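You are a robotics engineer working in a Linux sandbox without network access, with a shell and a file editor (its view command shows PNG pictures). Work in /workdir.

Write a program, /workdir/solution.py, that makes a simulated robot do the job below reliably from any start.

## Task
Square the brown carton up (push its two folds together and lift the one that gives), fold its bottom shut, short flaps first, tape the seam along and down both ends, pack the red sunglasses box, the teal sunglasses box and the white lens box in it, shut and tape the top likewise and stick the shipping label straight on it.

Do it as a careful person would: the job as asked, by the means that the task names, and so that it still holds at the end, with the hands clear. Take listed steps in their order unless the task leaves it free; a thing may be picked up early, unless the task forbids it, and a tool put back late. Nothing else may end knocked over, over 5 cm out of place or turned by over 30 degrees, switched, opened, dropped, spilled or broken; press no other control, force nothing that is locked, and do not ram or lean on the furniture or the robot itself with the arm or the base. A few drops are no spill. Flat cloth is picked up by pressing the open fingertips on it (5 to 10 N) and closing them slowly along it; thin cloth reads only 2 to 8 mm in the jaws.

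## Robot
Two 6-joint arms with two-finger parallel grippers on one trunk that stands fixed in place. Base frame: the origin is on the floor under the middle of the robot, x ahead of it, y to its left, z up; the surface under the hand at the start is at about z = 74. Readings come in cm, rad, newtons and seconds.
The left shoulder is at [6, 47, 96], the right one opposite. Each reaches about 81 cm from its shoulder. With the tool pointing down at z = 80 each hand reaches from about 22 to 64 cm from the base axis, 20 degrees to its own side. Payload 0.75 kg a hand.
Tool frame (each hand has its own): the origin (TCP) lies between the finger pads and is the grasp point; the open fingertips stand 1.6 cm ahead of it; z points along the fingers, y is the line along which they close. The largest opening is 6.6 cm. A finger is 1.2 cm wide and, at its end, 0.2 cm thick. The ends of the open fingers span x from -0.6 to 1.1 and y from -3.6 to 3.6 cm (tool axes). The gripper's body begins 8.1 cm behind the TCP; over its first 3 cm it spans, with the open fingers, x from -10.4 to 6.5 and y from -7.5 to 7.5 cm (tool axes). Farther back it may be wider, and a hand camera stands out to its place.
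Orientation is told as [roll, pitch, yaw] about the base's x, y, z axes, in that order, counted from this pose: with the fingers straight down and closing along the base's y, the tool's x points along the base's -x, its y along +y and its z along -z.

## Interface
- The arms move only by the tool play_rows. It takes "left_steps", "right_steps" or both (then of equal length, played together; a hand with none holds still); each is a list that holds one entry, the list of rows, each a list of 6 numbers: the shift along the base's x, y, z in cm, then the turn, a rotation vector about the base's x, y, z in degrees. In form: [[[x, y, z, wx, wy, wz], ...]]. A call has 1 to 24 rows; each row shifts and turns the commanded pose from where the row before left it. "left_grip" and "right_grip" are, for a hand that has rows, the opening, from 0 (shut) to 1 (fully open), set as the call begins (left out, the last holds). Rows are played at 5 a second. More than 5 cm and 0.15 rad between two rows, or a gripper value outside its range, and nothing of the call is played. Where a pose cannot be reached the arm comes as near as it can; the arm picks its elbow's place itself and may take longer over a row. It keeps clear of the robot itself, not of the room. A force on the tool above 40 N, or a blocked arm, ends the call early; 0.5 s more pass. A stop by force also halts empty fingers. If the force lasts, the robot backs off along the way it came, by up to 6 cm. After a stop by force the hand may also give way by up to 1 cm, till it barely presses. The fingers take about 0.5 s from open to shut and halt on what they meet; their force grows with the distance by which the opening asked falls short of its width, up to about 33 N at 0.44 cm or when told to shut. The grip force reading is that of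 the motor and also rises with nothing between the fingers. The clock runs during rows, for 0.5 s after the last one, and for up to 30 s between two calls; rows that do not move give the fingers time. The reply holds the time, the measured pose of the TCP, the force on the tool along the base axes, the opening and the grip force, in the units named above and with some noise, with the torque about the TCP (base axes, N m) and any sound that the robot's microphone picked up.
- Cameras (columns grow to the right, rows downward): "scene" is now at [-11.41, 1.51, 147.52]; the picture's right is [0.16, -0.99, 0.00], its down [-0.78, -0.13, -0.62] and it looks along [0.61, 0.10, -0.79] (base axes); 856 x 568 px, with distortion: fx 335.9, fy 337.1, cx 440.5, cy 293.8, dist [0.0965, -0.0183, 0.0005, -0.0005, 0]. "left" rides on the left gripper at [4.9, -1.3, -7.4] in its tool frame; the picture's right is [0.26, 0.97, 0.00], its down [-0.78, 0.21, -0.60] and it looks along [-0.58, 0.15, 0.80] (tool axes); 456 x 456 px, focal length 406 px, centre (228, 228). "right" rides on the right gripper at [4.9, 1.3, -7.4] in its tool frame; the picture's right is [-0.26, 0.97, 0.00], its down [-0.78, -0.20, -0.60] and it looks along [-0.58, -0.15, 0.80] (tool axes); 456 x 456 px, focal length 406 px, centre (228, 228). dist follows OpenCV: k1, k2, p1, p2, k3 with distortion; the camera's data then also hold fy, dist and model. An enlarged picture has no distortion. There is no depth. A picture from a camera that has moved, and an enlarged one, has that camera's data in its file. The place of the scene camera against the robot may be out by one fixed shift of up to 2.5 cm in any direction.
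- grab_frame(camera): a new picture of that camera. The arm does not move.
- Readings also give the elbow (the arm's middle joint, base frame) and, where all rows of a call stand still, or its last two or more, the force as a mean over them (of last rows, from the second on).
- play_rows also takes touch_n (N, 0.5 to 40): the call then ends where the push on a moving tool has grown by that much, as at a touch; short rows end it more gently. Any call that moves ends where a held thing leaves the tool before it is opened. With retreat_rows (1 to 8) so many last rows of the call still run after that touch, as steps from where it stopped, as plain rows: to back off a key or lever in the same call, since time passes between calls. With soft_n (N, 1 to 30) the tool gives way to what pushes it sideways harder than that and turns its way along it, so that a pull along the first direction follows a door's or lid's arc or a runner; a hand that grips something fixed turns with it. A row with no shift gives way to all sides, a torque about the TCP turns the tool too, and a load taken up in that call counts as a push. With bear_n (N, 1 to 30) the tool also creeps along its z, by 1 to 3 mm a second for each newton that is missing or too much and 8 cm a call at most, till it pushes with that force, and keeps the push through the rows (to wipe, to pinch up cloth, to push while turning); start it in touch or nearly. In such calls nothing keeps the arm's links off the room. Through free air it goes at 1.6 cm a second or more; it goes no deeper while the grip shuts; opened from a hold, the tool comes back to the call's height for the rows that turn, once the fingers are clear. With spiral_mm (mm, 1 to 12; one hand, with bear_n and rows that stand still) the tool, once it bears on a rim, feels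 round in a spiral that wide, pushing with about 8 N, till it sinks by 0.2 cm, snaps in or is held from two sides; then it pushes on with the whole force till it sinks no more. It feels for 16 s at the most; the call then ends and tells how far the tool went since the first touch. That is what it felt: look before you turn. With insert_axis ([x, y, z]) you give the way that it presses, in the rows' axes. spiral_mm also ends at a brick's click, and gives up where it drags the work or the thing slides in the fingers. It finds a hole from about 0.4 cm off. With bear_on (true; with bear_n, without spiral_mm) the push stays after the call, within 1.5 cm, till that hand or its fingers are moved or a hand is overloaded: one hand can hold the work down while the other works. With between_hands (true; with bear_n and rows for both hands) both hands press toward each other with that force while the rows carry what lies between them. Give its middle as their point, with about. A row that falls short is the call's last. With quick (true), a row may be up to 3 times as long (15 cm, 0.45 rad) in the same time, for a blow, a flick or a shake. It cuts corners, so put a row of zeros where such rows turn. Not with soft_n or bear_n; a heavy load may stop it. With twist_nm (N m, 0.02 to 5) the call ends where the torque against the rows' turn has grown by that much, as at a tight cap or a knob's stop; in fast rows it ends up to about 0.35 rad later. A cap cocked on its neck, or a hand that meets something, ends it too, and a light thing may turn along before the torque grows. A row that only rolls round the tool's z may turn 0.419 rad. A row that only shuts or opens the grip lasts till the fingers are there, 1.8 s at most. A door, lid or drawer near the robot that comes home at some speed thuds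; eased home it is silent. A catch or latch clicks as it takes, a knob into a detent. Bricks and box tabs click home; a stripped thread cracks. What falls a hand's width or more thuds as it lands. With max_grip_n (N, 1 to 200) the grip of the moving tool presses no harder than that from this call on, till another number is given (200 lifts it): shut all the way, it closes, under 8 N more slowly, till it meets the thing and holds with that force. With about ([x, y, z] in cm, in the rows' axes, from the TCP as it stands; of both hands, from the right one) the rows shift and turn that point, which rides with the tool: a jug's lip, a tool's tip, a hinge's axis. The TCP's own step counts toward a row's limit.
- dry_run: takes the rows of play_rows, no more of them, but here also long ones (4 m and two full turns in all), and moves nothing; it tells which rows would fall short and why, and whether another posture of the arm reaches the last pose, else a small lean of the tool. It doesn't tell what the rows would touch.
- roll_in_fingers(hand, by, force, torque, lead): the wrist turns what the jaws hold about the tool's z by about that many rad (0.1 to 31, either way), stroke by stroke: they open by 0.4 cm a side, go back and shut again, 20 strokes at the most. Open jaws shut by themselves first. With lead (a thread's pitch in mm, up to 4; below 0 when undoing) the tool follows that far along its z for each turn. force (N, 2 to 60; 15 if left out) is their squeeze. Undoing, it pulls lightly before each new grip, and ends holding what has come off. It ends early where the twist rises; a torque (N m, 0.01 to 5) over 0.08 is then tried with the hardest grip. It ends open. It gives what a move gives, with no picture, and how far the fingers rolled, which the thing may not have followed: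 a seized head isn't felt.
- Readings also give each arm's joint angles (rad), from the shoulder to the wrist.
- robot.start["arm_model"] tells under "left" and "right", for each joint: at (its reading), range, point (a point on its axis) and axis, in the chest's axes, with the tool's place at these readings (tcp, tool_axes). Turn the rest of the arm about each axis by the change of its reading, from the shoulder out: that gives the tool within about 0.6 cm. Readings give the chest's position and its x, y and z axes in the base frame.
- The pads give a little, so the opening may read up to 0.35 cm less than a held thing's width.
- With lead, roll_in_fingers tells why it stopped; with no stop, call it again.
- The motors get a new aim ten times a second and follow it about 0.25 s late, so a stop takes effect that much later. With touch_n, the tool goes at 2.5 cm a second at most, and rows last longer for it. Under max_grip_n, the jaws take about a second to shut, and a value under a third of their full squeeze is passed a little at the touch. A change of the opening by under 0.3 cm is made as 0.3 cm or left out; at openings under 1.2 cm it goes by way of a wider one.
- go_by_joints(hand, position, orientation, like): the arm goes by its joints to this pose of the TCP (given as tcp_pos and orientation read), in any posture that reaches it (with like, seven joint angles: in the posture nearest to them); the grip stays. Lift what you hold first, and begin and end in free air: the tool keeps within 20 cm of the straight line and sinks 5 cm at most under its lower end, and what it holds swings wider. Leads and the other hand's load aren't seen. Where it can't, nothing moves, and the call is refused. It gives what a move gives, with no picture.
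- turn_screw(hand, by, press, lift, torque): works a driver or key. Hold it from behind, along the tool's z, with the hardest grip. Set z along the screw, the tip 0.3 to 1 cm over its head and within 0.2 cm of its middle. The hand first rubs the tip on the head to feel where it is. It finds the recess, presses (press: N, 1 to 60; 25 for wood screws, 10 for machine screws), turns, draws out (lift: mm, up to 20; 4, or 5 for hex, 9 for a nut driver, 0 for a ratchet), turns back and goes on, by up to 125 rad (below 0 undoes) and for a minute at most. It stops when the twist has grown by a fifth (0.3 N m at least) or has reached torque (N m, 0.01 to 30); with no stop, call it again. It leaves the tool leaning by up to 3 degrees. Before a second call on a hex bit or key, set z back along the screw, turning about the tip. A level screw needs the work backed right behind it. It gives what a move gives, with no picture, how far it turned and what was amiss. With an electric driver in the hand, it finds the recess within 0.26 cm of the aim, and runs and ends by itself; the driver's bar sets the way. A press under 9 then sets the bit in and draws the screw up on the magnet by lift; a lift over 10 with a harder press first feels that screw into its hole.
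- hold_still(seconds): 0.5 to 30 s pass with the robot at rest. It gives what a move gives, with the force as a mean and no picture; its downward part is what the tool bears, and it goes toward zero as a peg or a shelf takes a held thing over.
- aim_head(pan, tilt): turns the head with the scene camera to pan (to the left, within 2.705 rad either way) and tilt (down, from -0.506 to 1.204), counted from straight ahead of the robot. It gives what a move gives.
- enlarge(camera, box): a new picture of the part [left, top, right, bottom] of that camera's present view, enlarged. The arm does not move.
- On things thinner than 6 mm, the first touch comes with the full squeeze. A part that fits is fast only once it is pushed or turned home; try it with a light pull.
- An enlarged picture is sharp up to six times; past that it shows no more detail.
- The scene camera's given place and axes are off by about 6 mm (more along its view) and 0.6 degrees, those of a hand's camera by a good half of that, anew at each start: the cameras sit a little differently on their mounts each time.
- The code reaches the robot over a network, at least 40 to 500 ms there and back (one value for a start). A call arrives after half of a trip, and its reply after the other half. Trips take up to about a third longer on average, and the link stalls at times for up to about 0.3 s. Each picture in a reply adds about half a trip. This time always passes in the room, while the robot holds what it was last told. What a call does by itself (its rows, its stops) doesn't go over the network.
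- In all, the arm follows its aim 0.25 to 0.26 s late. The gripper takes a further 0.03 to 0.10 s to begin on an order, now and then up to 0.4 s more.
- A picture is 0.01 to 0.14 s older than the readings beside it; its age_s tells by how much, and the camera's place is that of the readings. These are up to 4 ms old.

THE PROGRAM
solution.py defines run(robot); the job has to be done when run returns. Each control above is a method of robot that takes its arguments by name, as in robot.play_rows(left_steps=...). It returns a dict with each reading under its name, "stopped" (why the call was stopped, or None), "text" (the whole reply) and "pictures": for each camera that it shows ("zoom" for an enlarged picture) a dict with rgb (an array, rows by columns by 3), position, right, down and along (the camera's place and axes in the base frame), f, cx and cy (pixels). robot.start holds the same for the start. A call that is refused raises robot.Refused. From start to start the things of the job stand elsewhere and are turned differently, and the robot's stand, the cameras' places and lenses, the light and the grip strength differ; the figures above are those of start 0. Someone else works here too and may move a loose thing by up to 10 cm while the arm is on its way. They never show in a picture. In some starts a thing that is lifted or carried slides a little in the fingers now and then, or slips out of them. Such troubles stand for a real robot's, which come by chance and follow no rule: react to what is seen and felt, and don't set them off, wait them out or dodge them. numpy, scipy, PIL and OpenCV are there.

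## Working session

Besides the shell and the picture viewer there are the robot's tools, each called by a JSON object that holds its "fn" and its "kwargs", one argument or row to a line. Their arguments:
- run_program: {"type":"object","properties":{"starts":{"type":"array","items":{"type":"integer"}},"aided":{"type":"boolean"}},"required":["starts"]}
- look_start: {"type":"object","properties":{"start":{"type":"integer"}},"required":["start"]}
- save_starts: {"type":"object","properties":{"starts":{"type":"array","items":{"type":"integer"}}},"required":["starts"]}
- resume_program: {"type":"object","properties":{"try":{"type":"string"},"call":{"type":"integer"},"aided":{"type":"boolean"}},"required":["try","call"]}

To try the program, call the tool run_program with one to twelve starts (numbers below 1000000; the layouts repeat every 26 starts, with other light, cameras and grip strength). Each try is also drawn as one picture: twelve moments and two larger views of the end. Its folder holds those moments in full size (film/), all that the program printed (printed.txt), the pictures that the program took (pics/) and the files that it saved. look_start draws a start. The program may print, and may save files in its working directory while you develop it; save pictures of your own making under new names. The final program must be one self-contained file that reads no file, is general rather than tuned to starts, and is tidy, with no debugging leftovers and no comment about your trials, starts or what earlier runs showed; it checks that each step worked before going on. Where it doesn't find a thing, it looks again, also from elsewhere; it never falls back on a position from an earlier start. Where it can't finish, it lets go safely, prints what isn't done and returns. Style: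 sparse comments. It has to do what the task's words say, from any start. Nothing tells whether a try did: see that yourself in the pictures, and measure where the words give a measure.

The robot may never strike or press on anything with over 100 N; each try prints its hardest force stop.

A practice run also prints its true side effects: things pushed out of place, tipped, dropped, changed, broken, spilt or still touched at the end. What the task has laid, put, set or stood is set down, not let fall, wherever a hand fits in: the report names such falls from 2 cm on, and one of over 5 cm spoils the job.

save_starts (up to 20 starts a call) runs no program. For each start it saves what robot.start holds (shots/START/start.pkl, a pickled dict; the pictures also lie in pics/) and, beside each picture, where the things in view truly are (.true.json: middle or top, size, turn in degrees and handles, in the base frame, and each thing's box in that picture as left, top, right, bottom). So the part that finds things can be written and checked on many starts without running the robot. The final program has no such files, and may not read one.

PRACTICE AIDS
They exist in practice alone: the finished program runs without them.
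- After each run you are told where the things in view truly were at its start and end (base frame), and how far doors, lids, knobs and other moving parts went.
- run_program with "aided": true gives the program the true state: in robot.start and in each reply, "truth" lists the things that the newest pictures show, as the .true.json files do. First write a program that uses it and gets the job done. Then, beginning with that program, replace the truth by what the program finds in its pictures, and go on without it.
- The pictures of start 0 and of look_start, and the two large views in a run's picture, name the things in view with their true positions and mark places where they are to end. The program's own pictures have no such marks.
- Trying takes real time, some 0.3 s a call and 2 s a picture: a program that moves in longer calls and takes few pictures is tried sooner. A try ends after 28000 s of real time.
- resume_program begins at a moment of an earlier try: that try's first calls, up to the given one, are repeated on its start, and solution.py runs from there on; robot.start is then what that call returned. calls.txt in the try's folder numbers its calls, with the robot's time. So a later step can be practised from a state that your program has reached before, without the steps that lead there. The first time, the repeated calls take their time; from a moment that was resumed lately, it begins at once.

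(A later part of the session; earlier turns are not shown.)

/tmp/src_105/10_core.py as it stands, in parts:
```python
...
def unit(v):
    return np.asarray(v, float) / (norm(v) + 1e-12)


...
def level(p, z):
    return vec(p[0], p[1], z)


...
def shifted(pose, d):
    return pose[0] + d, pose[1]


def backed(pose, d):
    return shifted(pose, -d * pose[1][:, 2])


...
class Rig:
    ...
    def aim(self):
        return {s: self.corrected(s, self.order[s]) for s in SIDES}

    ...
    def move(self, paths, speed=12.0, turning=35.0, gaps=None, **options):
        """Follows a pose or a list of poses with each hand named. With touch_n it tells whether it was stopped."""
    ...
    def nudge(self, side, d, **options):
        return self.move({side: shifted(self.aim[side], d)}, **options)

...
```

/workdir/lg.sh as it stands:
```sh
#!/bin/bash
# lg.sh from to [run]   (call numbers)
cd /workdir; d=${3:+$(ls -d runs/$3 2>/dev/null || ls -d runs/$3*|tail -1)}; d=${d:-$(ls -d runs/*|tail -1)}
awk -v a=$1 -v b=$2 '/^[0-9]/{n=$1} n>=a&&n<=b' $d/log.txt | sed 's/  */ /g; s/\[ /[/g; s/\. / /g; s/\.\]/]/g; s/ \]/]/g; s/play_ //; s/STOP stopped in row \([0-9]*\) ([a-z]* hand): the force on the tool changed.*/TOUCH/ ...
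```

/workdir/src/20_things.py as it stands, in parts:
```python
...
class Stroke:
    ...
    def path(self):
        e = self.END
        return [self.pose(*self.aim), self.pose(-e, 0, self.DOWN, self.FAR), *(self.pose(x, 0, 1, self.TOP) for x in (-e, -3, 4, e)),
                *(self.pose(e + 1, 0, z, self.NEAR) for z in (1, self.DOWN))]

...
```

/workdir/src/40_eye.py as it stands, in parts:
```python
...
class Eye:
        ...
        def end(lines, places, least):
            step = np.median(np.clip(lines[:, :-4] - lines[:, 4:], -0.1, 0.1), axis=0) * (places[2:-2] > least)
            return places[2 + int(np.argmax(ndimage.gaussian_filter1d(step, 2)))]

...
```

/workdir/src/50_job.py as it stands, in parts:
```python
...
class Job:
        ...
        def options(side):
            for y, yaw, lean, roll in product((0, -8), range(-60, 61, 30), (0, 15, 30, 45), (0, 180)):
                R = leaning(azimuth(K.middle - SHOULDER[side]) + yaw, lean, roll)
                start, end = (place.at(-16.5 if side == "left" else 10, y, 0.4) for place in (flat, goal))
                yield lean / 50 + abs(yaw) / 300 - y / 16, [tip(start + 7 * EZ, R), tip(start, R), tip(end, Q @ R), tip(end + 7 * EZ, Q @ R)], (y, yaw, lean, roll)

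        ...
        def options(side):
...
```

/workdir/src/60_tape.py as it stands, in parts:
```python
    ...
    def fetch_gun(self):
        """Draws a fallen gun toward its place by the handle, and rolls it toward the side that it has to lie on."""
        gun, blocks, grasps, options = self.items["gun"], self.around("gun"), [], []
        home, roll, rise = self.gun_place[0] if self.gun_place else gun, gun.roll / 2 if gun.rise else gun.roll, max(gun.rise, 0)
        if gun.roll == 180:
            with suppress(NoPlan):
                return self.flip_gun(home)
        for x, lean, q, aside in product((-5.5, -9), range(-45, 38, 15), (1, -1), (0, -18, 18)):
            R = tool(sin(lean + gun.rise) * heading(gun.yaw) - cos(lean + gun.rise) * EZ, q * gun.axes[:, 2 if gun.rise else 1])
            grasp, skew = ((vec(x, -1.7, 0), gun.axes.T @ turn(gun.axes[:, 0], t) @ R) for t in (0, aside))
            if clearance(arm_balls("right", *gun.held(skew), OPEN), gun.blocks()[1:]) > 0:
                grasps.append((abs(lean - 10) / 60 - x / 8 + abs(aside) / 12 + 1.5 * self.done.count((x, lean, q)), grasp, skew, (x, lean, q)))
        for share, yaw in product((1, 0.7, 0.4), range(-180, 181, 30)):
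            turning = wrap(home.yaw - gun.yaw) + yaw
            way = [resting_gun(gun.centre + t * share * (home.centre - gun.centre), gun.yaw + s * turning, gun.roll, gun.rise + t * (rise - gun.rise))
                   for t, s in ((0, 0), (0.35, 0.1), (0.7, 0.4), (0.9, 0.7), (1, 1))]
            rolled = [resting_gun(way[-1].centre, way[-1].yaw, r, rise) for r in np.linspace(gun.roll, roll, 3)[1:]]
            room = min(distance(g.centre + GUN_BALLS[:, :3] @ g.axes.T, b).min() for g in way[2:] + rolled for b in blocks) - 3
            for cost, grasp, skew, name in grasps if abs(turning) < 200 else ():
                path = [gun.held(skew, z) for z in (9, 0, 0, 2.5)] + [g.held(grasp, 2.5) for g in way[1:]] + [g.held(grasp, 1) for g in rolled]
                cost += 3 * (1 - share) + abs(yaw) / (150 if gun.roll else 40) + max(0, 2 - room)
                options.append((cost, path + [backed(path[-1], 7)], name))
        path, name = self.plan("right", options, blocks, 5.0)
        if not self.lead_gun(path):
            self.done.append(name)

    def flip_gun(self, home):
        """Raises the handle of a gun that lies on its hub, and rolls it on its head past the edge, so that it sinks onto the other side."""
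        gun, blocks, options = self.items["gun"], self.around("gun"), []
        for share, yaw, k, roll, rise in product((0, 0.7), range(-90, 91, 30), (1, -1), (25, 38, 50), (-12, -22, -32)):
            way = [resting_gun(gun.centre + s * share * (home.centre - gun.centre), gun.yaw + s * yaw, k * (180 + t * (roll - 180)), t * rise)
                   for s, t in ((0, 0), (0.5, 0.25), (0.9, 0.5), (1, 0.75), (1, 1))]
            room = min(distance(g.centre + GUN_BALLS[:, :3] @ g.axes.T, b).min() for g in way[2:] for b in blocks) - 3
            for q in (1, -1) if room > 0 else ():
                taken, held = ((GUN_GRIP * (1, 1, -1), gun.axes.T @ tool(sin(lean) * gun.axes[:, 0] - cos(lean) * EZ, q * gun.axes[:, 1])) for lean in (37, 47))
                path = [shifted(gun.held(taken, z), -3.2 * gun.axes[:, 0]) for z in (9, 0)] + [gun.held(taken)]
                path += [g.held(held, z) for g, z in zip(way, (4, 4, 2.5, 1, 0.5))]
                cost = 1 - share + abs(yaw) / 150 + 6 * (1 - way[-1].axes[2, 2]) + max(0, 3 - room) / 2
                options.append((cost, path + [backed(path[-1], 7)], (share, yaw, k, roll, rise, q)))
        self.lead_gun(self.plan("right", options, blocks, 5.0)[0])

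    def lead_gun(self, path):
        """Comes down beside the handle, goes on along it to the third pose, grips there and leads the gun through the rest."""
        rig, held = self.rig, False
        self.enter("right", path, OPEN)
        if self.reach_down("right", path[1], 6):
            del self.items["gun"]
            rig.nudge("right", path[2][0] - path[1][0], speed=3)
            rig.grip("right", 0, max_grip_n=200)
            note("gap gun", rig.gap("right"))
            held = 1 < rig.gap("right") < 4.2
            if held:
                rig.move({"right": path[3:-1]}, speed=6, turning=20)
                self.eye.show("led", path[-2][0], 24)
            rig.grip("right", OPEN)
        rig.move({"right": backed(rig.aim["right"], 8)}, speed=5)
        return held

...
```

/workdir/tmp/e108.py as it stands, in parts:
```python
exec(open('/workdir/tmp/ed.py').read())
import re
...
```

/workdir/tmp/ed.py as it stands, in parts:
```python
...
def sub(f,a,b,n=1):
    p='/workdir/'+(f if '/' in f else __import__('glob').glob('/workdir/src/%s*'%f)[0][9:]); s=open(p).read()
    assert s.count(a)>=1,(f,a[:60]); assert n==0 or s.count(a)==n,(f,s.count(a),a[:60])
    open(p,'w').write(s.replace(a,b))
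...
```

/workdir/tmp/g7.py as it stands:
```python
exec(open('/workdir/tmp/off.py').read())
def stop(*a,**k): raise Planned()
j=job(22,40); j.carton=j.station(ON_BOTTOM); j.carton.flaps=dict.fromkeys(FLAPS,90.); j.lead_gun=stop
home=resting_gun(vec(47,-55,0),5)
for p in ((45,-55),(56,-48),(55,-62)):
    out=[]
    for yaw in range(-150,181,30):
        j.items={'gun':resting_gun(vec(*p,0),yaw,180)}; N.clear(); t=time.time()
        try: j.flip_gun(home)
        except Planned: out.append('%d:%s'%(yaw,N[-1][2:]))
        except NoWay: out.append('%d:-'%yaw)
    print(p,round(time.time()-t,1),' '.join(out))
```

{"fn": "run_program", "kwargs": {
  "starts": [27,34,36,42,45,49],
  "aided": true
}}

```text
start 27: the program ran to its end; ended at 716 s after 296 calls; force stops 0; side effects: none; picture: runs/107_start27/film.png
truly, at the start (base frame, cm): red sunglasses box middle [41.1, 8.3, 76.1], turned 13.0 degrees; brown carton inside top [30.4, -13.4, 82.8], turned -76.0 degrees; teal sunglasses box middle [43.6, 19.9, 76.1], turned 9.0 degrees; white lens box middle [59.5, 5.6, 76.0], turned -164.0 degrees; shipping label middle [58.3, 22.5, 81.5], turned -93.0 degrees; brown carton left wall middle [33.9, -8.9, 74.9], turned to 2.0 degrees (shut 90.0, open 0.0); brown carton left bottom flap middle [25.1, -11.1, 74.9], turned to 0.0 degrees (shut 90.0, open 0.0); brown carton front bottom flap middle [25.6, -14.6, 74.2], turned to 0.0 degrees (shut 90.0, open 0.0); brown carton left top flap middle [42.6, -6.7, 74.9], turned to 0.0 degrees (shut 90.0, open 0.0); brown carton front top flap middle [43.8, -10.0, 74.2], turned to 0.0 degrees (shut 90.0, open 0.0); brown carton back wall middle [39.0, -28.8, 75.2], turned to 178.0 degrees (shut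 90.0, open 0.0); brown carton back bottom flap middle [29.9, -31.1, 75.2], turned to 0.0 degrees (shut 90.0, open 0.0); brown carton back top flap middle [48.0, -26.4, 75.2], turned to 0.0 degrees (shut 90.0, open 0.0); label feeder middle [60.9, 22.3, 77.7], turned -93.0 degrees
truly, at the end (base frame, cm): brown carton middle [34.7, -12.3, 74.2], turned -75.0 degrees; red sunglasses box middle [41.1, 8.3, 76.1], turned 13.0 degrees; brown carton inside top [30.4, -13.4, 82.8], turned -75.0 degrees; teal sunglasses box middle [43.6, 19.9, 76.1], turned 9.0 degrees; white lens box middle [59.5, 5.6, 76.0], turned -164.0 degrees; shipping label middle [58.3, 22.5, 81.5], turned -93.0 degrees; red tape gun middle [44.8, -54.1, 76.9], turned 7.0 degrees; brown carton right bottom flap middle [31.2, -34.4, 74.5], turned to 0.2 degrees (shut 90.0, open 0.0); brown carton back bottom flap middle [29.9, -31.1, 75.1], turned to 0.1 degrees (shut 90.0, open 0.0); brown carton back wall middle [39.0, -28.7, 75.2], turned to 178.0 degrees (shut 90.0, open 0.0)
truly, parts that move: brown carton left wall turns from 90 (shut) to 0 (open) degrees: 2 at the start, 2 to 2 on the way, 2 at the end; brown carton left bottom flap turns from 90 (shut) to 0 (open) degrees: 0 at the start, 0 to 0.2 on the way, 0.2 at the end; brown carton front bottom flap turns from 90 (shut) to 0 (open) degrees: 0 at the start, 0 to 0 on the way, 0 at the end; brown carton left top flap turns from 90 (shut) to 0 (open) degrees: 0 at the start, 0 to 0.2 on the way, 0.2 at the end; brown carton front top flap turns from 90 (shut) to 0 (open) degrees: 0 at the start, 0 to 0 on the way, -0 at the end; brown carton back wall turns from 90 (shut) to 0 (open) degrees: 178 at the start, 178 to 178 on the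 way, 178 at the end; brown carton back bottom flap turns from 90 (shut) to 0 (open) degrees: 0 at the start, 0 to 0.1 on the way, 0.1 at the end; brown carton back top flap turns from 90 (shut) to 0 (open) degrees: 0 at the start, 0 to 0.2 on the way, 0.2 at the end

start 34: the program ran to its end; ended at 377 s after 154 calls; force stops 0; side effects: parcel gun is still touched; picture: runs/107_start34/film.png
truly, at the start (base frame, cm): red sunglasses box middle [54.0, 15.4, 76.1], turned 93.0 degrees; brown carton inside top [30.2, -18.8, 82.8], turned -81.0 degrees; teal sunglasses box middle [35.2, 6.8, 76.1], turned -70.0 degrees; white lens box middle [50.8, 1.2, 76.0], turned -177.0 degrees; shipping label middle [63.0, 13.2, 81.5], turned -93.0 degrees; brown carton left bottom flap middle [25.1, -16.0, 74.9], turned to 0.0 degrees (shut 90.0, open 0.0); brown carton left wall middle [34.0, -14.6, 74.9], turned to 2.0 degrees (shut 90.0, open 0.0); brown carton front bottom flap middle [25.3, -19.6, 74.2], turned to 0.0 degrees (shut 90.0, open 0.0); brown carton left top flap middle [42.9, -13.1, 74.9], turned to 0.0 degrees (shut 90.0, open 0.0); brown carton front top flap middle [43.8, -16.5, 74.2], turned to 0.0 degrees (shut 90.0, open 0.0); brown carton back bottom flap middle [28.1, -36.3, 75.2], turned to 0.0 degrees (shut 90.0, open 0.0); brown carton back wall middle [37.3, -34.8, 75.2], turned to 178.0 degrees (shut 90.0, open 0.0); brown carton back top flap middle [46.6, -33.3, 75.2], turned to 0.0 degrees (shut 90.0, open 0.0)
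truly, at the end (base frame, cm): red sunglasses box middle [54.0, 15.4, 76.1], turned 93.0 degrees; brown carton inside top [30.2, -18.8, 82.8], turned -81.0 degrees; teal sunglasses box middle [35.2, 6.8, 76.1], turned -70.0 degrees; white lens box middle [50.8, 1.2, 76.0], turned -177.0 degrees; shipping label middle [63.0, 13.2, 81.5], turned -93.0 degrees; red tape gun middle [22.1, -58.6, 75.3], turned -134.0 degrees; brown carton back bottom flap middle [28.1, -36.3, 75.2], turned to 0.0 degrees (shut 90.0, open 0.0); brown carton back wall middle [37.3, -34.8, 75.2], turned to 178.0 degrees (shut 90.0, open 0.0); brown carton back top flap middle [46.6, -33.3, 75.2], turned to 0.0 degrees (shut 90.0, open 0.0)
truly, parts that move: brown carton left bottom flap turns from 90 (shut) to 0 (open) degrees: 0 at the start, 0 to 0 on the way, 0 at the end; brown carton left wall turns from 90 (shut) to 0 (open) degrees: 2 at the start, 2 to 2 on the way, 2 at the end; brown carton front bottom flap turns from 90 (shut) to 0 (open) degrees: 0 at the start, 0 to 0 on the way, -0 at the end; brown carton left top flap turns from 90 (shut) to 0 (open) degrees: 0 at the start, 0 to 0 on the way, 0 at the end; brown carton front top flap turns from 90 (shut) to 0 (open) degrees: 0 at the start, 0 to 0 on the way, 0 at the end; brown carton back bottom flap turns from 90 (shut) to 0 (open) degrees: 0 at the start, 0 to 0 on the way, 0 at the end; brown carton back wall turns from 90 (shut) to 0 (open) degrees: 178 at the start, 178 to 178 on the way, 178 at the end; brown carton back top flap turns from 90 (shut) to 0 (open) degrees: 0 at the start, 0 to 0 on the way, 0 at the end

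start 36: the program ran to its end; ended at 440 s after 216 calls; force stops 0; side effects: none; picture: runs/107_start36/film.png
truly, at the start (base frame, cm): brown carton middle [41.5, -16.8, 74.2], turned -64.0 degrees; red sunglasses box middle [39.6, 10.4, 76.1], turned 24.0 degrees; brown carton inside top [37.5, -18.7, 82.8], turned -64.0 degrees; teal sunglasses box middle [40.3, 24.4, 76.1], turned 176.0 degrees; white lens box middle [60.5, 2.2, 76.0], turned 22.0 degrees; shipping label middle [62.9, 14.1, 81.5], turned -83.0 degrees; brown carton left bottom flap middle [31.9, -17.5, 74.9], turned to 0.0 degrees (shut 90.0, open 0.0); brown carton left wall middle [40.0, -13.6, 74.9], turned to 2.0 degrees (shut 90.0, open 0.0); brown carton front bottom flap middle [33.1, -20.9, 74.2], turned to 0.0 degrees (shut 90.0, open 0.0); brown carton left top flap middle [48.1, -9.7, 74.9], turned to 0.0 degrees (shut 90.0, open 0.0); brown carton front top flap middle [50.0, -12.7, 74.2], turned to 0.0 degrees (shut 90.0, open 0.0); brown carton back bottom flap middle [40.5, -36.2, 75.2], turned to 0.0 degrees (shut 90.0, open 0.0); brown carton back wall middle [48.9, -32.1, 75.2], turned to 178.0 degrees (shut 90.0, open 0.0); brown carton back top flap middle [57.4, -28.0, 75.2], turned to 0.0 degrees (shut 90.0, open 0.0); label feeder middle [65.5, 14.4, 77.7], turned -83.0 degrees; red tape gun middle [49.2, -54.7, 76.9], turned 16.0 degrees
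truly, at the end (base frame, cm): brown carton middle [41.5, -16.8, 74.2], turned -64.0 degrees; red sunglasses box middle [39.6, 10.4, 76.1], turned 24.0 degrees; brown carton inside top [37.5, -18.7, 82.8], turned -64.0 degrees; teal sunglasses box middle [40.3, 24.4, 76.1], turned 176.0 degrees; white lens box middle [60.5, 2.2, 76.0], turned 22.0 degrees; shipping label middle [62.9, 14.1, 81.5], turned -83.0 degrees; red tape gun middle [45.6, -56.7, 76.9], turned 28.0 degrees; brown carton back bottom flap middle [40.5, -36.2, 75.2], turned to 0.0 degrees (shut 90.0, open 0.0); brown carton back wall middle [48.9, -32.1, 75.2], turned to 178.0 degrees (shut 90.0, open 0.0)
truly, parts that move: brown carton left bottom flap turns from 90 (shut) to 0 (open) degrees: 0 at the start, 0 to 0 on the way, 0 at the end; brown carton left wall turns from 90 (shut) to 0 (open) degrees: 2 at the start, 2 to 2 on the way, 2 at the end; brown carton front bottom flap turns from 90 (shut) to 0 (open) degrees: 0 at the start, 0 to 0 on the way, 0 at the end; brown carton left top flap turns from 90 (shut) to 0 (open) degrees: 0 at the start, 0 to 0 on the way, 0 at the end; brown carton front top flap turns from 90 (shut) to 0 (open) degrees: 0 at the start, 0 to 0 on the way, 0 at the end; brown carton back bottom flap turns from 90 (shut) to 0 (open) degrees: 0 at the start, 0 to 0 on the way, 0 at the end; brown carton back wall turns from 90 (shut) to 0 (open) degrees: 178 at the start, 178 to 178 on the way, 178 at the end; brown carton back top flap turns from 90 (shut) to 0 (open) degrees: 0 at the start, 0 to 0 on the way, 0 at the end

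start 42: the program ran to its end; ended at 396 s after 213 calls; force stops 0; side effects: none; picture: runs/107_start42/film.png
truly, at the start (base frame, cm): brown carton middle [39.9, -26.0, 74.2], turned -90.0 degrees; red sunglasses box middle [35.2, -4.5, 76.1], turned 25.0 degrees; brown carton inside top [35.4, -26.0, 82.8], turned -90.0 degrees; teal sunglasses box middle [33.2, 14.0, 76.1], turned -87.0 degrees; white lens box middle [60.0, -8.6, 76.0], turned 116.0 degrees; shipping label middle [55.9, 4.0, 81.5], turned -90.0 degrees; brown carton back wall middle [39.9, -43.0, 75.2], turned to 178.0 degrees (shut 90.0, open 0.0); brown carton back top flap middle [49.3, -43.0, 75.2], turned to 0.0 degrees (shut 90.0, open 0.0); brown carton front top flap middle [49.3, -26.0, 74.2], turned to 0.0 degrees (shut 90.0, open 0.0); brown carton left wall middle [39.9, -22.5, 74.9], turned to 2.0 degrees (shut 90.0, open 0.0); brown carton left top flap middle [48.9, -22.5, 74.9], turned to 0.0 degrees (shut 90.0, open 0.0); brown carton back bottom flap middle [30.5, -43.0, 75.2], turned to 0.0 degrees (shut 90.0, open 0.0); brown carton front bottom flap middle [30.5, -26.0, 74.2], turned to 0.0 degrees (shut 90.0, open 0.0); brown carton left bottom flap middle [30.9, -22.5, 74.9], turned to 0.0 degrees (shut 90.0, open 0.0); carton leaflet middle [77.3, -34.5, 87.3], turned -90.0 degrees; red tape gun middle [42.3, -67.1, 76.9], turned 10.0 degrees
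truly, at the end (base frame, cm): brown carton middle [39.8, -25.9, 74.2], turned -89.0 degrees; red sunglasses box middle [35.2, -4.5, 76.1], turned 25.0 degrees; brown carton inside top [35.3, -25.9, 82.8], turned -89.0 degrees; teal sunglasses box middle [33.2, 14.0, 76.1], turned -87.0 degrees; white lens box middle [60.0, -8.6, 76.0], turned 116.0 degrees; shipping label middle [55.9, 4.0, 81.5], turned -90.0 degrees; brown carton right bottom flap middle [31.0, -46.5, 74.5], turned to 0.1 degrees (shut 90.0, open 0.0); brown carton back bottom flap middle [30.6, -43.0, 75.2], turned to 0.0 degrees (shut 90.0, open 0.0); brown carton back wall middle [40.0, -42.9, 75.2], turned to 178.0 degrees (shut 90.0, open 0.0); red tape gun middle [38.4, -67.8, 76.9], turned 2.0 degrees; brown carton back top flap middle [49.3, -42.8, 75.1], turned to 0.1 degrees (shut 90.0, open 0.0); brown carton front bottom flap middle [30.4, -26.0, 74.2], turned to 0.3 degrees (shut 90.0, open 0.0); brown carton left bottom flap middle [30.7, -22.5, 74.9], turned to -0.1 degrees (shut 90.0, open 0.0)
truly, parts that move: brown carton back wall turns from 90 (shut) to 0 (open) degrees: 178 at the start, 178 to 178 on the way, 178 at the end; brown carton back top flap turns from 90 (shut) to 0 (open) degrees: 0 at the start, 0 to 0.1 on the way, 0.1 at the end; brown carton front top flap turns from 90 (shut) to 0 (open) degrees: 0 at the start, 0 to 0.1 on the way, 0.1 at the end; brown carton left wall turns from 90 (shut) to 0 (open) degrees: 2 at the start, 2 to 2 on the way, 2 at the end; brown carton left top flap turns from 90 (shut) to 0 (open) degrees: 0 at the start, -0.1 to 0 on the way, -0.1 at the end; brown carton back bottom flap turns from 90 (shut) to 0 (open) degrees: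 0 at the start, 0 to 0 on the way, 0 at the end; brown carton front bottom flap turns from 90 (shut) to 0 (open) degrees: 0 at the start, 0 to 0.3 on the way, 0.3 at the end; brown carton left bottom flap turns from 90 (shut) to 0 (open) degrees: 0 at the start, -0.1 to 0 on the way, -0.1 at the end

start 45: the program ran to its end; ended at 548 s after 247 calls; force stops 0; side effects: none; picture: runs/107_start45/film.png
truly, at the start (base frame, cm): brown carton middle [36.4, -13.6, 74.2], turned -73.0 degrees; red sunglasses box middle [36.2, 12.4, 76.1], turned -2.0 degrees; brown carton inside top [32.2, -15.0, 82.8], turned -73.0 degrees; teal sunglasses box middle [35.3, 30.5, 76.1], turned 33.0 degrees; white lens box middle [54.2, 7.5, 76.0], turned 90.0 degrees; shipping label middle [50.6, 27.0, 81.5], turned -67.0 degrees; brown carton left wall middle [35.4, -10.3, 74.9], turned to 2.0 degrees (shut 90.0, open 0.0); brown carton left bottom flap middle [26.8, -12.9, 74.9], turned to 0.0 degrees (shut 90.0, open 0.0); brown carton front bottom flap middle [27.5, -16.4, 74.2], turned to 0.0 degrees (shut 90.0, open 0.0); brown carton left top flap middle [44.0, -7.7, 74.9], turned to 0.0 degrees (shut 90.0, open 0.0); brown carton front top flap middle [45.4, -10.9, 74.2], turned to 0.0 degrees (shut 90.0, open 0.0); label feeder middle [52.9, 28.1, 77.7], turned -67.0 degrees; brown carton back wall middle [41.4, -29.9, 75.2], turned to 178.0 degrees (shut 90.0, open 0.0); brown carton back bottom flap middle [32.4, -32.6, 75.2], turned to 0.0 degrees (shut 90.0, open 0.0); brown carton back top flap middle [50.4, -27.2, 75.2], turned to 0.0 degrees (shut 90.0, open 0.0); carton leaflet middle [73.3, -11.2, 87.3], turned -99.0 degrees
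truly, at the end (base frame, cm): brown carton middle [36.4, -13.6, 74.2], turned -73.0 degrees; red sunglasses box middle [36.2, 12.4, 76.1], turned -2.0 degrees; brown carton inside top [32.1, -14.9, 82.8], turned -73.0 degrees; teal sunglasses box middle [35.3, 30.5, 76.1], turned 33.0 degrees; white lens box middle [54.2, 7.5, 76.0], turned 90.0 degrees; shipping label middle [50.6, 27.0, 81.5], turned -67.0 degrees; brown carton right bottom flap middle [33.9, -35.8, 74.5], turned to 0.0 degrees (shut 90.0, open 0.0); brown carton back bottom flap middle [32.5, -32.6, 75.2], turned to 0.1 degrees (shut 90.0, open 0.0); red tape gun middle [53.5, -56.4, 76.9], turned 17.0 degrees; brown carton back wall middle [41.4, -29.8, 75.2], turned to 178.0 degrees (shut 90.0, open 0.0)
truly, parts that move: brown carton left wall turns from 90 (shut) to 0 (open) degrees: 2 at the start, 2 to 2 on the way, 2 at the end; brown carton left bottom flap turns from 90 (shut) to 0 (open) degrees: 0 at the start, 0 to 0.1 on the way, 0.1 at the end; brown carton front bottom flap turns from 90 (shut) to 0 (open) degrees: 0 at the start, 0 to 0 on the way, -0 at the end; brown carton left top flap turns from 90 (shut) to 0 (open) degrees: 0 at the start, 0 to 0.1 on the way, 0.1 at the end; brown carton front top flap turns from 90 (shut) to 0 (open) degrees: 0 at the start, 0 to 0 on the way, 0 at the end; brown carton back wall turns from 90 (shut) to 0 (open) degrees: 178 at the start, 178 to 178 on the way, 178 at the end; brown carton back bottom flap turns from 90 (shut) to 0 (open) degrees: 0 at the start, 0 to 0.1 on the way, 0.1 at the end; brown carton back top flap turns from 90 (shut) to 0 (open) degrees: 0 at the start, 0 to 0.1 on the way, 0.1 at the end

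start 49: the program ran to its end; ended at 246 s after 143 calls; force stops 0; side effects: none; picture: runs/107_start49/film.png
truly, at the start (base frame, cm): brown carton middle [39.9, -15.5, 74.2], turned -62.0 degrees; red sunglasses box middle [37.3, 9.1, 76.1], turned 1.0 degrees; brown carton inside top [36.0, -17.6, 82.8], turned -62.0 degrees; teal sunglasses box middle [37.7, 20.9, 76.1], turned -173.0 degrees; white lens box middle [55.9, 12.9, 76.0], turned -172.0 degrees; shipping label middle [68.7, 14.3, 81.5], turned -121.0 degrees; brown carton left bottom flap middle [30.3, -16.6, 74.9], turned to 0.0 degrees (shut 90.0, open 0.0); brown carton front bottom flap middle [31.6, -19.9, 74.2], turned to 0.0 degrees (shut 90.0, open 0.0); brown carton left wall middle [38.3, -12.4, 74.9], turned to 2.0 degrees (shut 90.0, open 0.0); brown carton back bottom flap middle [39.5, -34.9, 75.2], turned to 0.0 degrees (shut 90.0, open 0.0); brown carton back wall middle [47.8, -30.6, 75.2], turned to 178.0 degrees (shut 90.0, open 0.0); brown carton left top flap middle [46.3, -8.2, 74.9], turned to 0.0 degrees (shut 90.0, open 0.0); brown carton front top flap middle [48.2, -11.2, 74.2], turned to 0.0 degrees (shut 90.0, open 0.0); brown carton back top flap middle [56.1, -26.2, 75.2], turned to 0.0 degrees (shut 90.0, open 0.0); label feeder middle [70.9, 12.9, 77.7], turned -121.0 degrees
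truly, at the end (base frame, cm): brown carton middle [39.9, -15.5, 74.2], turned -62.0 degrees; red sunglasses box middle [37.3, 9.1, 76.1], turned 1.0 degrees; brown carton inside top [36.0, -17.6, 82.8], turned -62.0 degrees; teal sunglasses box middle [37.7, 20.9, 76.1], turned -173.0 degrees; white lens box middle [55.9, 12.9, 76.0], turned -172.0 degrees; shipping label middle [68.7, 14.3, 81.5], turned -121.0 degrees; brown carton back bottom flap middle [39.5, -34.9, 75.2], turned to 0.0 degrees (shut 90.0, open 0.0); brown carton back wall middle [47.8, -30.6, 75.2], turned to 178.0 degrees (shut 90.0, open 0.0)
truly, parts that move: brown carton left bottom flap turns from 90 (shut) to 0 (open) degrees: 0 at the start, 0 to 0 on the way, 0 at the end; brown carton front bottom flap turns from 90 (shut) to 0 (open) degrees: 0 at the start, 0 to 0 on the way, 0 at the end; brown carton left wall turns from 90 (shut) to 0 (open) degrees: 2 at the start, 2 to 2 on the way, 2 at the end; brown carton back bottom flap turns from 90 (shut) to 0 (open) degrees: 0 at the start, 0 to 0 on the way, 0 at the end; brown carton back wall turns from 90 (shut) to 0 (open) degrees: 178 at the start, 178 to 178 on the way, 178 at the end; brown carton left top flap turns from 90 (shut) to 0 (open) degrees: 0 at the start, 0 to 0 on the way, 0 at the end; brown carton front top flap turns from 90 (shut) to 0 (open) degrees: 0 at the start, 0 to 0 on the way, 0 at the end; brown carton back top flap turns from 90 (shut) to 0 (open) degrees: 0 at the start, 0 to 0 on the way, 0 at the end
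```

```bash
cd /workdir && for d in runs/107_start*; do echo "== $d"; grep -E "SEEN|TROUBLE|gap gun|plan right [0-9.]+ \(|MARK (make)" $d/notes.txt | sed 's/  */ /g; s/array//' | cut -c1-130 | awk '/MARK/{printf "@%s%s ", $2,$3; next} /plan|gap/{printf "%s", $0; next} {print}' ; grep -E "STOP" $d/log.txt | grep -v "as much as" | cut -c1-220; done
```

```text
== runs/107_start27
@make105  plan right 1.01 (-60, 1, 155, -32, 1) gap gun 2.14 SEEN 141 (([ 48.8, -58. , 76.9]), -54, 180, 0) | truth [49.0, -58.1, 76.7] -54.0 176
 plan right 1.96 (0.7, -30, -1, 25, -32, 1) gap gun 2.16 SEEN 158 (([ 42.8, -53.9, 76.9]), -85, 0, 0) | truth [43.4, -54.5, 76.9] -86.0 0
 plan right 2.0 (-5.5, 0, 1) gap gun 2.19 SEEN 173 (([ 44.4, -53.6, 76.9]), 67, 0, 0) | truth [44.9, -53.9, 76.9] 67.0 0
 plan right 2.0 (-5.5, 0, 1) gap gun 2.23 SEEN 187 (([ 44.6, -54.3, 76.9]), 11, 0, 0) | truth [45.3, -54.6, 76.9] 11.0 0
@make191  plan right 1.07 (0, -1, 95, -45, 1) gap gun 2.14 SEEN 210 (([ 46.7, -54.5, 82.9]), 44, -90, -49.8) | truth [46.9, -54.7, 82.7] 46.0 90
 plan right 2.0 (-5.5, 15, 1) gap gun 3.38 SEEN 224 (([ 43.1, -55.3, 76.9]), -7, 0, 0) | truth [43.8, -55.8, 76.9] -6.0 0
@make228  plan right 0.89 (60, -1, 142, -32, 1) gap gun 2.19 TROUBLE make a pose is out of reach
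 SEEN 269 (([ 49.2, -59.2, 76.9]), 99, 180, 0) | truth [49.2, -59.1, 76.7] 100.0 176
 plan right 1.25 (0, -30, 1, 25, -32, 1) gap gun 2.16 SEEN 283 (([ 47.4, -59.2, 76.9]), 66, 0, 0) | truth [48.0, -59.5, 76.9] 67.0 0
 plan right 2.0 (-5.5, 0, 1) gap gun 2.25 SEEN 296 (([ 44.2, -53.7, 76.9]), 6, 0, 0) | truth [44.8, -54.1, 76.9] 7.0 0
== runs/107_start34
@make102  plan right 2.0 (0, 1, 155, -32, 1) gap gun 2.17 SEEN 121 (([ 50. , -66. , 76.9]), 22, 180, 0) | truth [50.6, -66.4, 76.7] 23.0 176
 plan right 2.0 (0.7, 30, 1, 25, -32, 1) gap gun 2.2 TROUBLE 150 the tape gun isn't to be seen
== runs/107_start36
@make102  plan right 2.0 (0, 1, 155, -32, 1) gap gun 2.16 SEEN 120 (([ 55.5, -57.7, 76.9]), 13, 180, 0) | truth [54.2, -57.9, 76.7] 17.0 176
 plan right 0.89 (0.7, 0, -1, 25, -32, 1) gap gun 2.21 SEEN 138 (([ 50.1, -56. , 76.9]), 11, 0, 0) | truth [49.2, -56.4, 76.9] 11.0 0
@make142  plan right 0.62 (0, -1, 95, -45, 1) gap gun 2.18 SEEN 161 (([ 53.1, -56.8, 82.9]), 33, -90, -49.8) | truth [51.9, -57.1, 82.7] 37.0 90
 plan right 2.0 (-5.5, 30, 1) gap gun 3.47 SEEN 176 (([ 48.9, -56.5, 76.9]), 1, 0, 0) | truth [48.0, -56.9, 76.9] 1.0 0
@make180  plan right 1.09 (30, 1, 155, -32, 1) gap gun 2.16 SEEN 195 (([ 54.2, -59.8, 76.9]), 35, 180, 0) | truth [52.9, -60.0, 76.7] 39.0 176
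 plan right 0.94 (0.7, 0, 1, 25, -32, -1) gap gun 2.24 SEEN 216 (([ 46.4, -56.4, 76.9]), 27, 0, 0) | truth [45.6, -56.7, 76.9] 28.0 0
== runs/107_start42
@make104  plan right 2.0 (-30, 1, 130, -32, 1) gap gun 2.19 TROUBLE make stopped in row 18 (right hand): the held thing left the tool; the commanded pose is now the measured one
 SEEN 122 (([ 41.6, -65.4, 76.9]), 4, 0, 0) | truth [41.4, -65.8, 76.9] 4.0 0
@make126  plan right 0.92 (0, -1, 95, -45, 1) gap gun 2.21 SEEN 146 (([ 44.2, -65.1, 82.9]), 37, -90, -49.8) | truth [43.5, -65.3, 82.7] 40.0 90
 plan right 2.0 (-5.5, 15, 1) gap gun 3.43 SEEN 161 (([ 41.6, -68.9, 76.9]), -10, 0, 0) | truth [41.3, -69.3, 76.9] -10.0 0
@make165  plan right 1.1 (30, 1, 155, -32, 1) gap gun 2.16 SEEN 183 (([ 48.4, -72.1, 76.9]), 18, 180, 0) | truth [47.8, -72.1, 76.7] 23.0 175
 plan right 1.49 (0, 30, 1, 25, -32, 1) gap gun 2.19 SEEN 198 (([ 36.1, -54.9, 78.9]), 51, -90, 20.6) | truth [35.0, -54.4, 79.6] 54.0 89
 plan right 2.0 (-5.5, 15, 1) gap gun 3.32 SEEN 213 (([ 38.7, -67.4, 76.9]), 2, 0, 0) | truth [38.4, -67.8, 76.9] 2.0 0
112 play_  R d[ 2.3  1.1 10.3] tip[ 40.5 -67.5  84.1] F[1. 0. 0.] g0.0 STOP stopped in row 18 (right hand): the held thing left the tool; the commanded pose is now the measured one 
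== runs/107_start45
@make102  plan right 1.7 (-90, 1, 155, -32, -1) gap gun 2.22 SEEN 127 (([ 56.2, -53.6, 76.9]), -62, 180, 0) | truth [55.8, -53.9, 76.7] -65.0 176
 plan right 1.96 (0.7, 0, -1, 25, -32, 1) gap gun 2.18 SEEN 144 (([ 50.1, -52.9, 76.9]), -63, 0, 0) | truth [50.9, -53.6, 76.9] -64.0 0
 plan right 2.0 (-5.5, 15, 1) gap gun 2.18 SEEN 159 (([ 52.4, -53.8, 76.9]), 25, 0, 0) | truth [53.1, -54.4, 76.9] 26.0 0
@make163  plan right 2.0 (60, -1, 95, -45, 1) gap gun 2.18 SEEN 191 (([ 52.3, -55.5, 82.9]), 108, -90, -49.8) | truth [52.7, -56.3, 82.7] 109.0 90
 plan right 2.0 (-5.5, 15, 1) gap gun 3.39 SEEN 207 (([ 52.4, -56.2, 76.9]), 13, 0, 0) | truth [53.2, -56.8, 76.9] 14.0 0
@make211  plan right 2.0 (-30, 1, 142, -22, -1) gap gun 2.18 SEEN 231 (([ 52.4, -60. , 82.9]), -37, -90, -49.8) | truth [53.0, -60.2, 82.7] -33.0 90
 plan right 1.88 (-5.5, 30, 1) gap gun 3.43 SEEN 247 (([ 52.8, -55.9, 76.9]), 17, 0, 0) | truth [53.5, -56.4, 76.9] 17.0 0
== runs/107_start49
@make105  plan right 0.16 (-30, 1, 155, -32, 1) SEEN 116 (([ 58.9, -54.4, 76.9]), -11, 0, 0) | truth [58.4, -54.4, 76.9] -11.0 0
@make120  TROUBLE make the right arm finds no way to work there
 SEEN 128 (([ 58.9, -54.4, 76.9]), -11, 0, 0) | truth [58.4, -54.4, 76.9] -11.0 0
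@make132  plan right 0.16 (-30, 1, 155, -32, 1) SEEN 143 (([ 58.9, -54.4, 76.9]), -11, 0, 0) | truth [58.4, -54.4, 76.9] -11.0 0
```

```bash
cd /workdir && W=150 ./lg.sh 121 145 107_start34 | cut -c1-150; grep "show led" runs/107_start34/notes.txt runs/107_start42/notes.txt runs/107_start27/notes.txt; python3 tmp/pp.py 4 400 107.34:129 107.34:9999 107.42:191 107.27:277
```

```text
121 grab_ {camera: right} 
MARK fetch
122 R d[-3.7 2.5 -17.5] tip[46 -63.7 87.2] F[3 -2 -1] g6.6 
123 R d[-3.9 -3.1 -5] tip[42.9 -66.5 82.9] F[1 -2 -1] g6.6 
124 R d[0 -0 -3] tip[43.1 -66.8 81.2] F[-0 -1 1] g6.6 
125 R d[0.1 -0.4 0] tip[42.9 -66.9 80.8] F[-3 2 0] g6.6 
126 {touch_n: 9} R d[0 -0 -5.7] tip[42.8 -66.9 75.2] F[-2 2 1] g6.6 
127 R d[3 1.2 0] tip[45.7 -66 75] F[-2 1 2] g6.6 
128 {right_grip: 0.0, max_grip_n: 200} R d[0 -0 0] tip[45.8 -66.1 75] F[-3 2 3] g2.2 
129 R d[-1.1 -1.2 9.4] tip[45.5 -67.5 84.8] F[1 -1 -3] g2.2 
130 R d[1.7 -0.5 2.4] tip[47.1 -67.1 88.2] F[-3 2 2] g2.2 
131 enlar {camera: scene} 
132 {right_grip: 1.0} R d[0 -0 -0] tip[47.1 -67.2 88.2] F[-0 2 1] g6.6 
133 R d[-6.5 -4.5 -1.1] tip[40.7 -71.5 87] F[-0 2 1] g6.6 
134 L d[0 0 0] tip[28 51.4 106.8] F[0 0 0] g0.0 
135 R d[-12.6 20.8 20.5] tip[26.9 -52 105.9] F[3 -2 2] g6.6 
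136 grab_ {camera: scene} 
137 enlar {camera: scene} 
138 enlar {camera: scene} 
139 R d[10.2 -9.2 -2.9] tip[37 -60.1 103.2] F[-2 1 -1] g6.6 
140 grab_ {camera: right} 
141 R d[0.2 22 -0] tip[37.5 -38.4 102.8] F[2 -1 2] g6.6 
142 grab_ {camera: right} 
143 R d[9.8 -11.7 -3.2] tip[46.7 -50.9 99.7] F[-3 0 0] g6.6 
144 R d[10.2 -11.2 3.2] tip[57.3 -62.9 102.8] F[-4 1 -1] g6.6 
145 R d[-0 -0 -0] tip[57.4 -62.9 102.9] F[-3 0 -1] g6.6 
runs/107_start34/notes.txt:   show led 112
runs/107_start34/notes.txt:   show led 131
runs/107_start42/notes.txt:   show led 138
runs/107_start42/notes.txt:   show led 155
runs/107_start42/notes.txt:   show led 174
runs/107_start42/notes.txt:   show led 192
runs/107_start42/notes.txt:   show led 207
runs/107_start27/notes.txt:   show led 118
runs/107_start27/notes.txt:   show led 151
runs/107_start27/notes.txt:   show led 167
runs/107_start27/notes.txt:   show led 181
runs/107_start27/notes.txt:   show led 202
runs/107_start27/notes.txt:   show led 218
runs/107_start27/notes.txt:   show led 242
runs/107_start27/notes.txt:   show led 277
runs/107_start27/notes.txt:   show led 290
```

View /workdir/tmp/m.png

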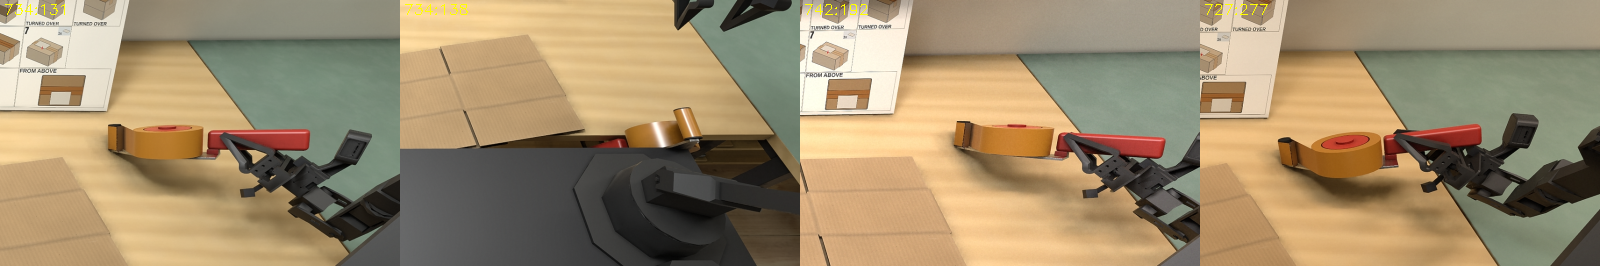

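```bash
cd /workdir && cp tmp/m.png tmp/m2.png; python3 tmp/pp.py 4 400 107.34:137 107.42:198 107.36:131 107.27:151; cp tmp/m.png tmp/m3.png; cp tmp/m2.png tmp/m.png
```

```text
(no output)
```

```bash
cd /workdir && python3 - <<'EOF'
exec(open('/workdir/tmp/ed.py').read())
sub('60', '''                options.append((cost, path + [backed(path[-1], 7)], (share, yaw, k, roll, rise, q)))''',
'''                options.append((cost, path + [shifted(path[-1], -16 * unit(level(path[-1][1][:, 2], 0)))], (share, yaw, k, roll, rise, q)))''')
sub('60', '''        rig.move({"right": backed(rig.aim["right"], 8)}, speed=5)
        return held''', '''        rig.nudge("right", path[-1][0] - path[-2][0] if held else -8 * rig.aim["right"][1][:, 2], speed=5)
        return held''')
sub('60', "options.append((cost, path + [backed(path[-1], 7)], name))", "options.append((cost, path + [backed(path[-1], 8)], name))")
sub('60', '''so that it sinks onto the other side."""''', '''so that it sinks onto the other side.

        The handle then lies on the hand, which has to back out beyond its end."""''')
EOF
python3 tmp/g7.py 2>&1 | cut -c1-700; cat src/70_label.py
```

```text
(45, -55) 1.3 -150:(0.64, (0, 60, -1, 50, -32, 1)) -120:(1.15, (0.7, 90, 1, 38, -32, 1)) -90:(1.15, (0.7, 60, 1, 38, -32, 1)) -60:(1.15, (0.7, 30, 1, 38, -32, 1)) -30:(1.15, (0.7, 0, 1, 38, -32, 1)) 0:(0.81, (0.7, -30, 1, 38, -32, -1)) 30:(1.41, (0.7, 0, -1, 38, -32, -1)) 60:(1.41, (0.7, -30, -1, 38, -32, -1)) 90:(1.41, (0.7, -60, -1, 38, -32, -1)) 120:(1.41, (0.7, -90, -1, 38, -32, -1)) 150:(0.32, (0.7, -60, 1, 38, -22, 1)) 180:-
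(56, -48) 1.9 -150:- -120:- -90:(1.21, (0.7, 60, 1, 38, -32, -1)) -60:(1.5, (0.7, 30, 1, 38, -32, -1)) -30:(1.5, (0.7, 0, 1, 38, -32, -1)) 0:(0.08, (0.7, 60, 1, 25, -32, -1)) 30:(1.25, (0.7, 30, 1, 25, -22, 1)) 60:(1.25, (0.7, 0, 1, 25, -22, 1)) 90:(1.25, (0.7, -30, 1, 25, -22, 1)) 120:- 150:- 180:-
(55, -62) 2.0 -150:- -120:- -90:(1.95, (0.7, 60, 1, 38, -22, 1)) -60:(2.0, (0.7, 30, 1, 38, -22, 1)) -30:(1.35, (0.7, 0, 1, 38, -22, 1)) 0:(1.23, (0.7, 60, 1, 25, -32, 1)) 30:(1.23, (0.7, 30, 1, 25, -32, 1)) 60:(1.23, (0.7, 0, 1, 25, -32, 1)) 90:(0.23, (0.7, -30, 1, 25, -22, 1)) 120:- 150:- 180:-

    # ------------------------------------------------------------ the label

    def label_place(self):
        """On one of the long top flaps, along the seam."""
        K = self.carton
        goal = Item(K.top, K.yaw + 180 * (cos(K.yaw - SEAM) > 0), LABEL)
        goal.centre = K.top - 3.8 * goal.axes[:, 1]
        return goal

    def pressing(self, goal, others=None):
        options = []
        for lean, aside, q in product((10, 20, 30, 40), range(-30, 31, 15), (1, -1)):
            R = tool(-cos(lean) * EZ - sin(lean) * goal.axes[:, 0] + sin(aside) * goal.axes[:, 1], q * goal.axes[:, 1])
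            options.append((abs(lean - 20) / 60 + abs(aside) / 20, [tip(goal.at(x, 0, z), R) for x, z in ((4, 7), (2.5, 0), (-4.5, 0))]))
        return self.plan("right", options, self.around("carton"), 4.0, others)

    def take_label(self):
        """Pinches the label's free end and draws it off the feeder. A hand's camera tells its distance best, the scene camera its turn."""
        rig, goal = self.rig, self.label_place()
        near = self.eye.sheet(self.peek("left", self.label.centre, far=26), self.label.centre, self.label.yaw) or self.label
        label = Item(near.centre, self.label.yaw, LABEL)
        grip, way = level(label.at(LABEL_BITE - LABEL[0] / 2, 0, 0), LABEL_HEIGHT), label.axes[:, 0]
        options = []
        for aside, q, dip in product(range(-45, 46, 15), (1, -1), (18, 25)):
            hold = tool(heading(aside), q * EZ)
            path = [tip(grip - back * way + up * EZ, label.axes @ turn(EY, dip) @ hold) for back, up in ((5, 8), (4, 0), (0, 0), (4, 3), (8, 10))]
            laying = merit("left", [tip(goal.at(-4.4, 0, z), goal.axes @ turn(EY, 30) @ hold) for z in (14, 0)], self.around("carton"), 3.0)
            options += [(abs(aside) / 30 + dip / 50 - min(laying, 1), path, hold, (aside, q, dip))] * int(laying > 0)
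        path, self.label_hold, _ = self.plan("left", options, self.around(), 3.0)
        self.enter("left", path, 3.5)
        rig.move({"left": path[1]}, speed=6)
        rig.settle("left", path[1][0])
        rig.nudge("left", 4 * way, speed=4)
        rig.settle("left", path[2][0])
        rig.grip("left", 0, max_grip_n=200)
        self.eye.show("pinched", grip, 9)
        with suppress(Slipped):
            rig.move({"left": path[3]}, speed=3)
        rig.move({"left": path[4]}, speed=3)

    def label_in_hand(self):
        """Shows the label to the scene camera; one that has slipped still hangs on a finger by its glue. Gives the hand's turn and the fingertips' place on it."""
        rig, view, options = self.rig, self.eye.scene(), []
        rig.grip("left", 0, max_grip_n=200)
        rig.load["left"] = LABEL_BALLS
        for x, y, yaw in product((38, 43), (8, 15, 22), range(-95, 0, 15)):
            pose = tip(vec(x, y, 93), turn(EZ, yaw) @ turn(EY, -8) @ self.label_hold)
            turning = min(np.abs(q - rig.joints("left")).max() for q in postures("left", *pose)[0])
            behind = view.on_plane(view.project(vec(x, y, 93) + 4 * heading(yaw)), LABEL_HEIGHT)
            crowding = max(0, 2 - clearance(rig.balls("left", pose), self.around())) + max(0, 13 - norm(behind - self.label.centre)) / 4
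            options.append((turning / 60 + crowding, [pose], yaw))
        path, yaw = self.plan("left", options, self.around())
        self.enter("left", path, 0)
        rig.wait(1)
        yaw = azimuth(rig.pose("left")[1] @ self.label_hold[0])
        seen = self.eye.label_held(yaw)
        if seen is None:
            rig.load["left"] = NO_LOAD
            return None
        along, across, twist = seen * (np.abs(seen) > (0.7, 0.7, 4))
        return turn(EZ, -twist) @ self.label_hold, vec(LABEL_BITE - along, -across, 0)

    def lay_label(self, hold, bite):
        """Lets the label's far end down first, and holds that while the finger comes off the glue."""
        self.keep_track()
        rig, goal, free = self.rig, self.label_place(), LABEL[0] - bite[0]
        way = goal.axes[:, 0]

        def held(droop):
            return tip(goal.at(5.6 - free * cos(droop), bite[1], free * sin(droop)), goal.axes @ turn(EY, 30) @ hold)

        press = self.pressing(goal, [arm_balls("left", *held(8), 3.0)] * 2 + [arm_balls("left", *REST["left"])])
        self.approach({"left": [shifted(held(45), 6 * EZ), held(5)]}, None)
        rig.move({"left": shifted(held(45), 2.5 * EZ)}, speed=4)
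        rig.settle("left", held(45)[0] + 2.5 * EZ)
        lag = level(rig.aim["left"][0] - held(45)[0], 0)
        rig.move({"left": [shifted(held(t), lag) for t in (45, 32, 20, 10)]}, speed=2.5)
        self.enter("right", press, 4.0)
        rig.move({"right": shifted(press[1], 2 * EZ)}, speed=5)
        rig.touch("right", -4 * EZ)
        rig.nudge("right", -1.6 * EZ, speed=3)
        self.eye.show("pressed", goal.centre, 10)
        rig.grip("left", 1.5)
        rig.load["left"] = NO_LOAD
        rig.nudge("left", -4.5 * way, speed=2)
        self.eye.show("left", goal.centre, 10)
        rig.nudge("left", -3 * way + 6 * EZ, speed=6)
        rig.nudge("right", 7 * EZ, speed=6)

    def rub_label(self, label):
        rig, press = self.rig, self.pressing(label)
        self.approach({"right": press}, 4.0)
        rig.move({"right": tip(label.at(4.5, 0, 2), press[1][1])}, speed=6)
        rig.touch("right", -4 * EZ)
        depth = rig.tip("right")[2] - label.centre[2] - 1.5
        rig.move({"right": [tip(label.at(x, 0, depth + z), press[1][1]) for x in np.linspace(4.5, -4.5, 5) for z in (3.5, 0, 0, 3.5)]}, speed=4)
        rig.nudge("right", 5 * EZ)
```

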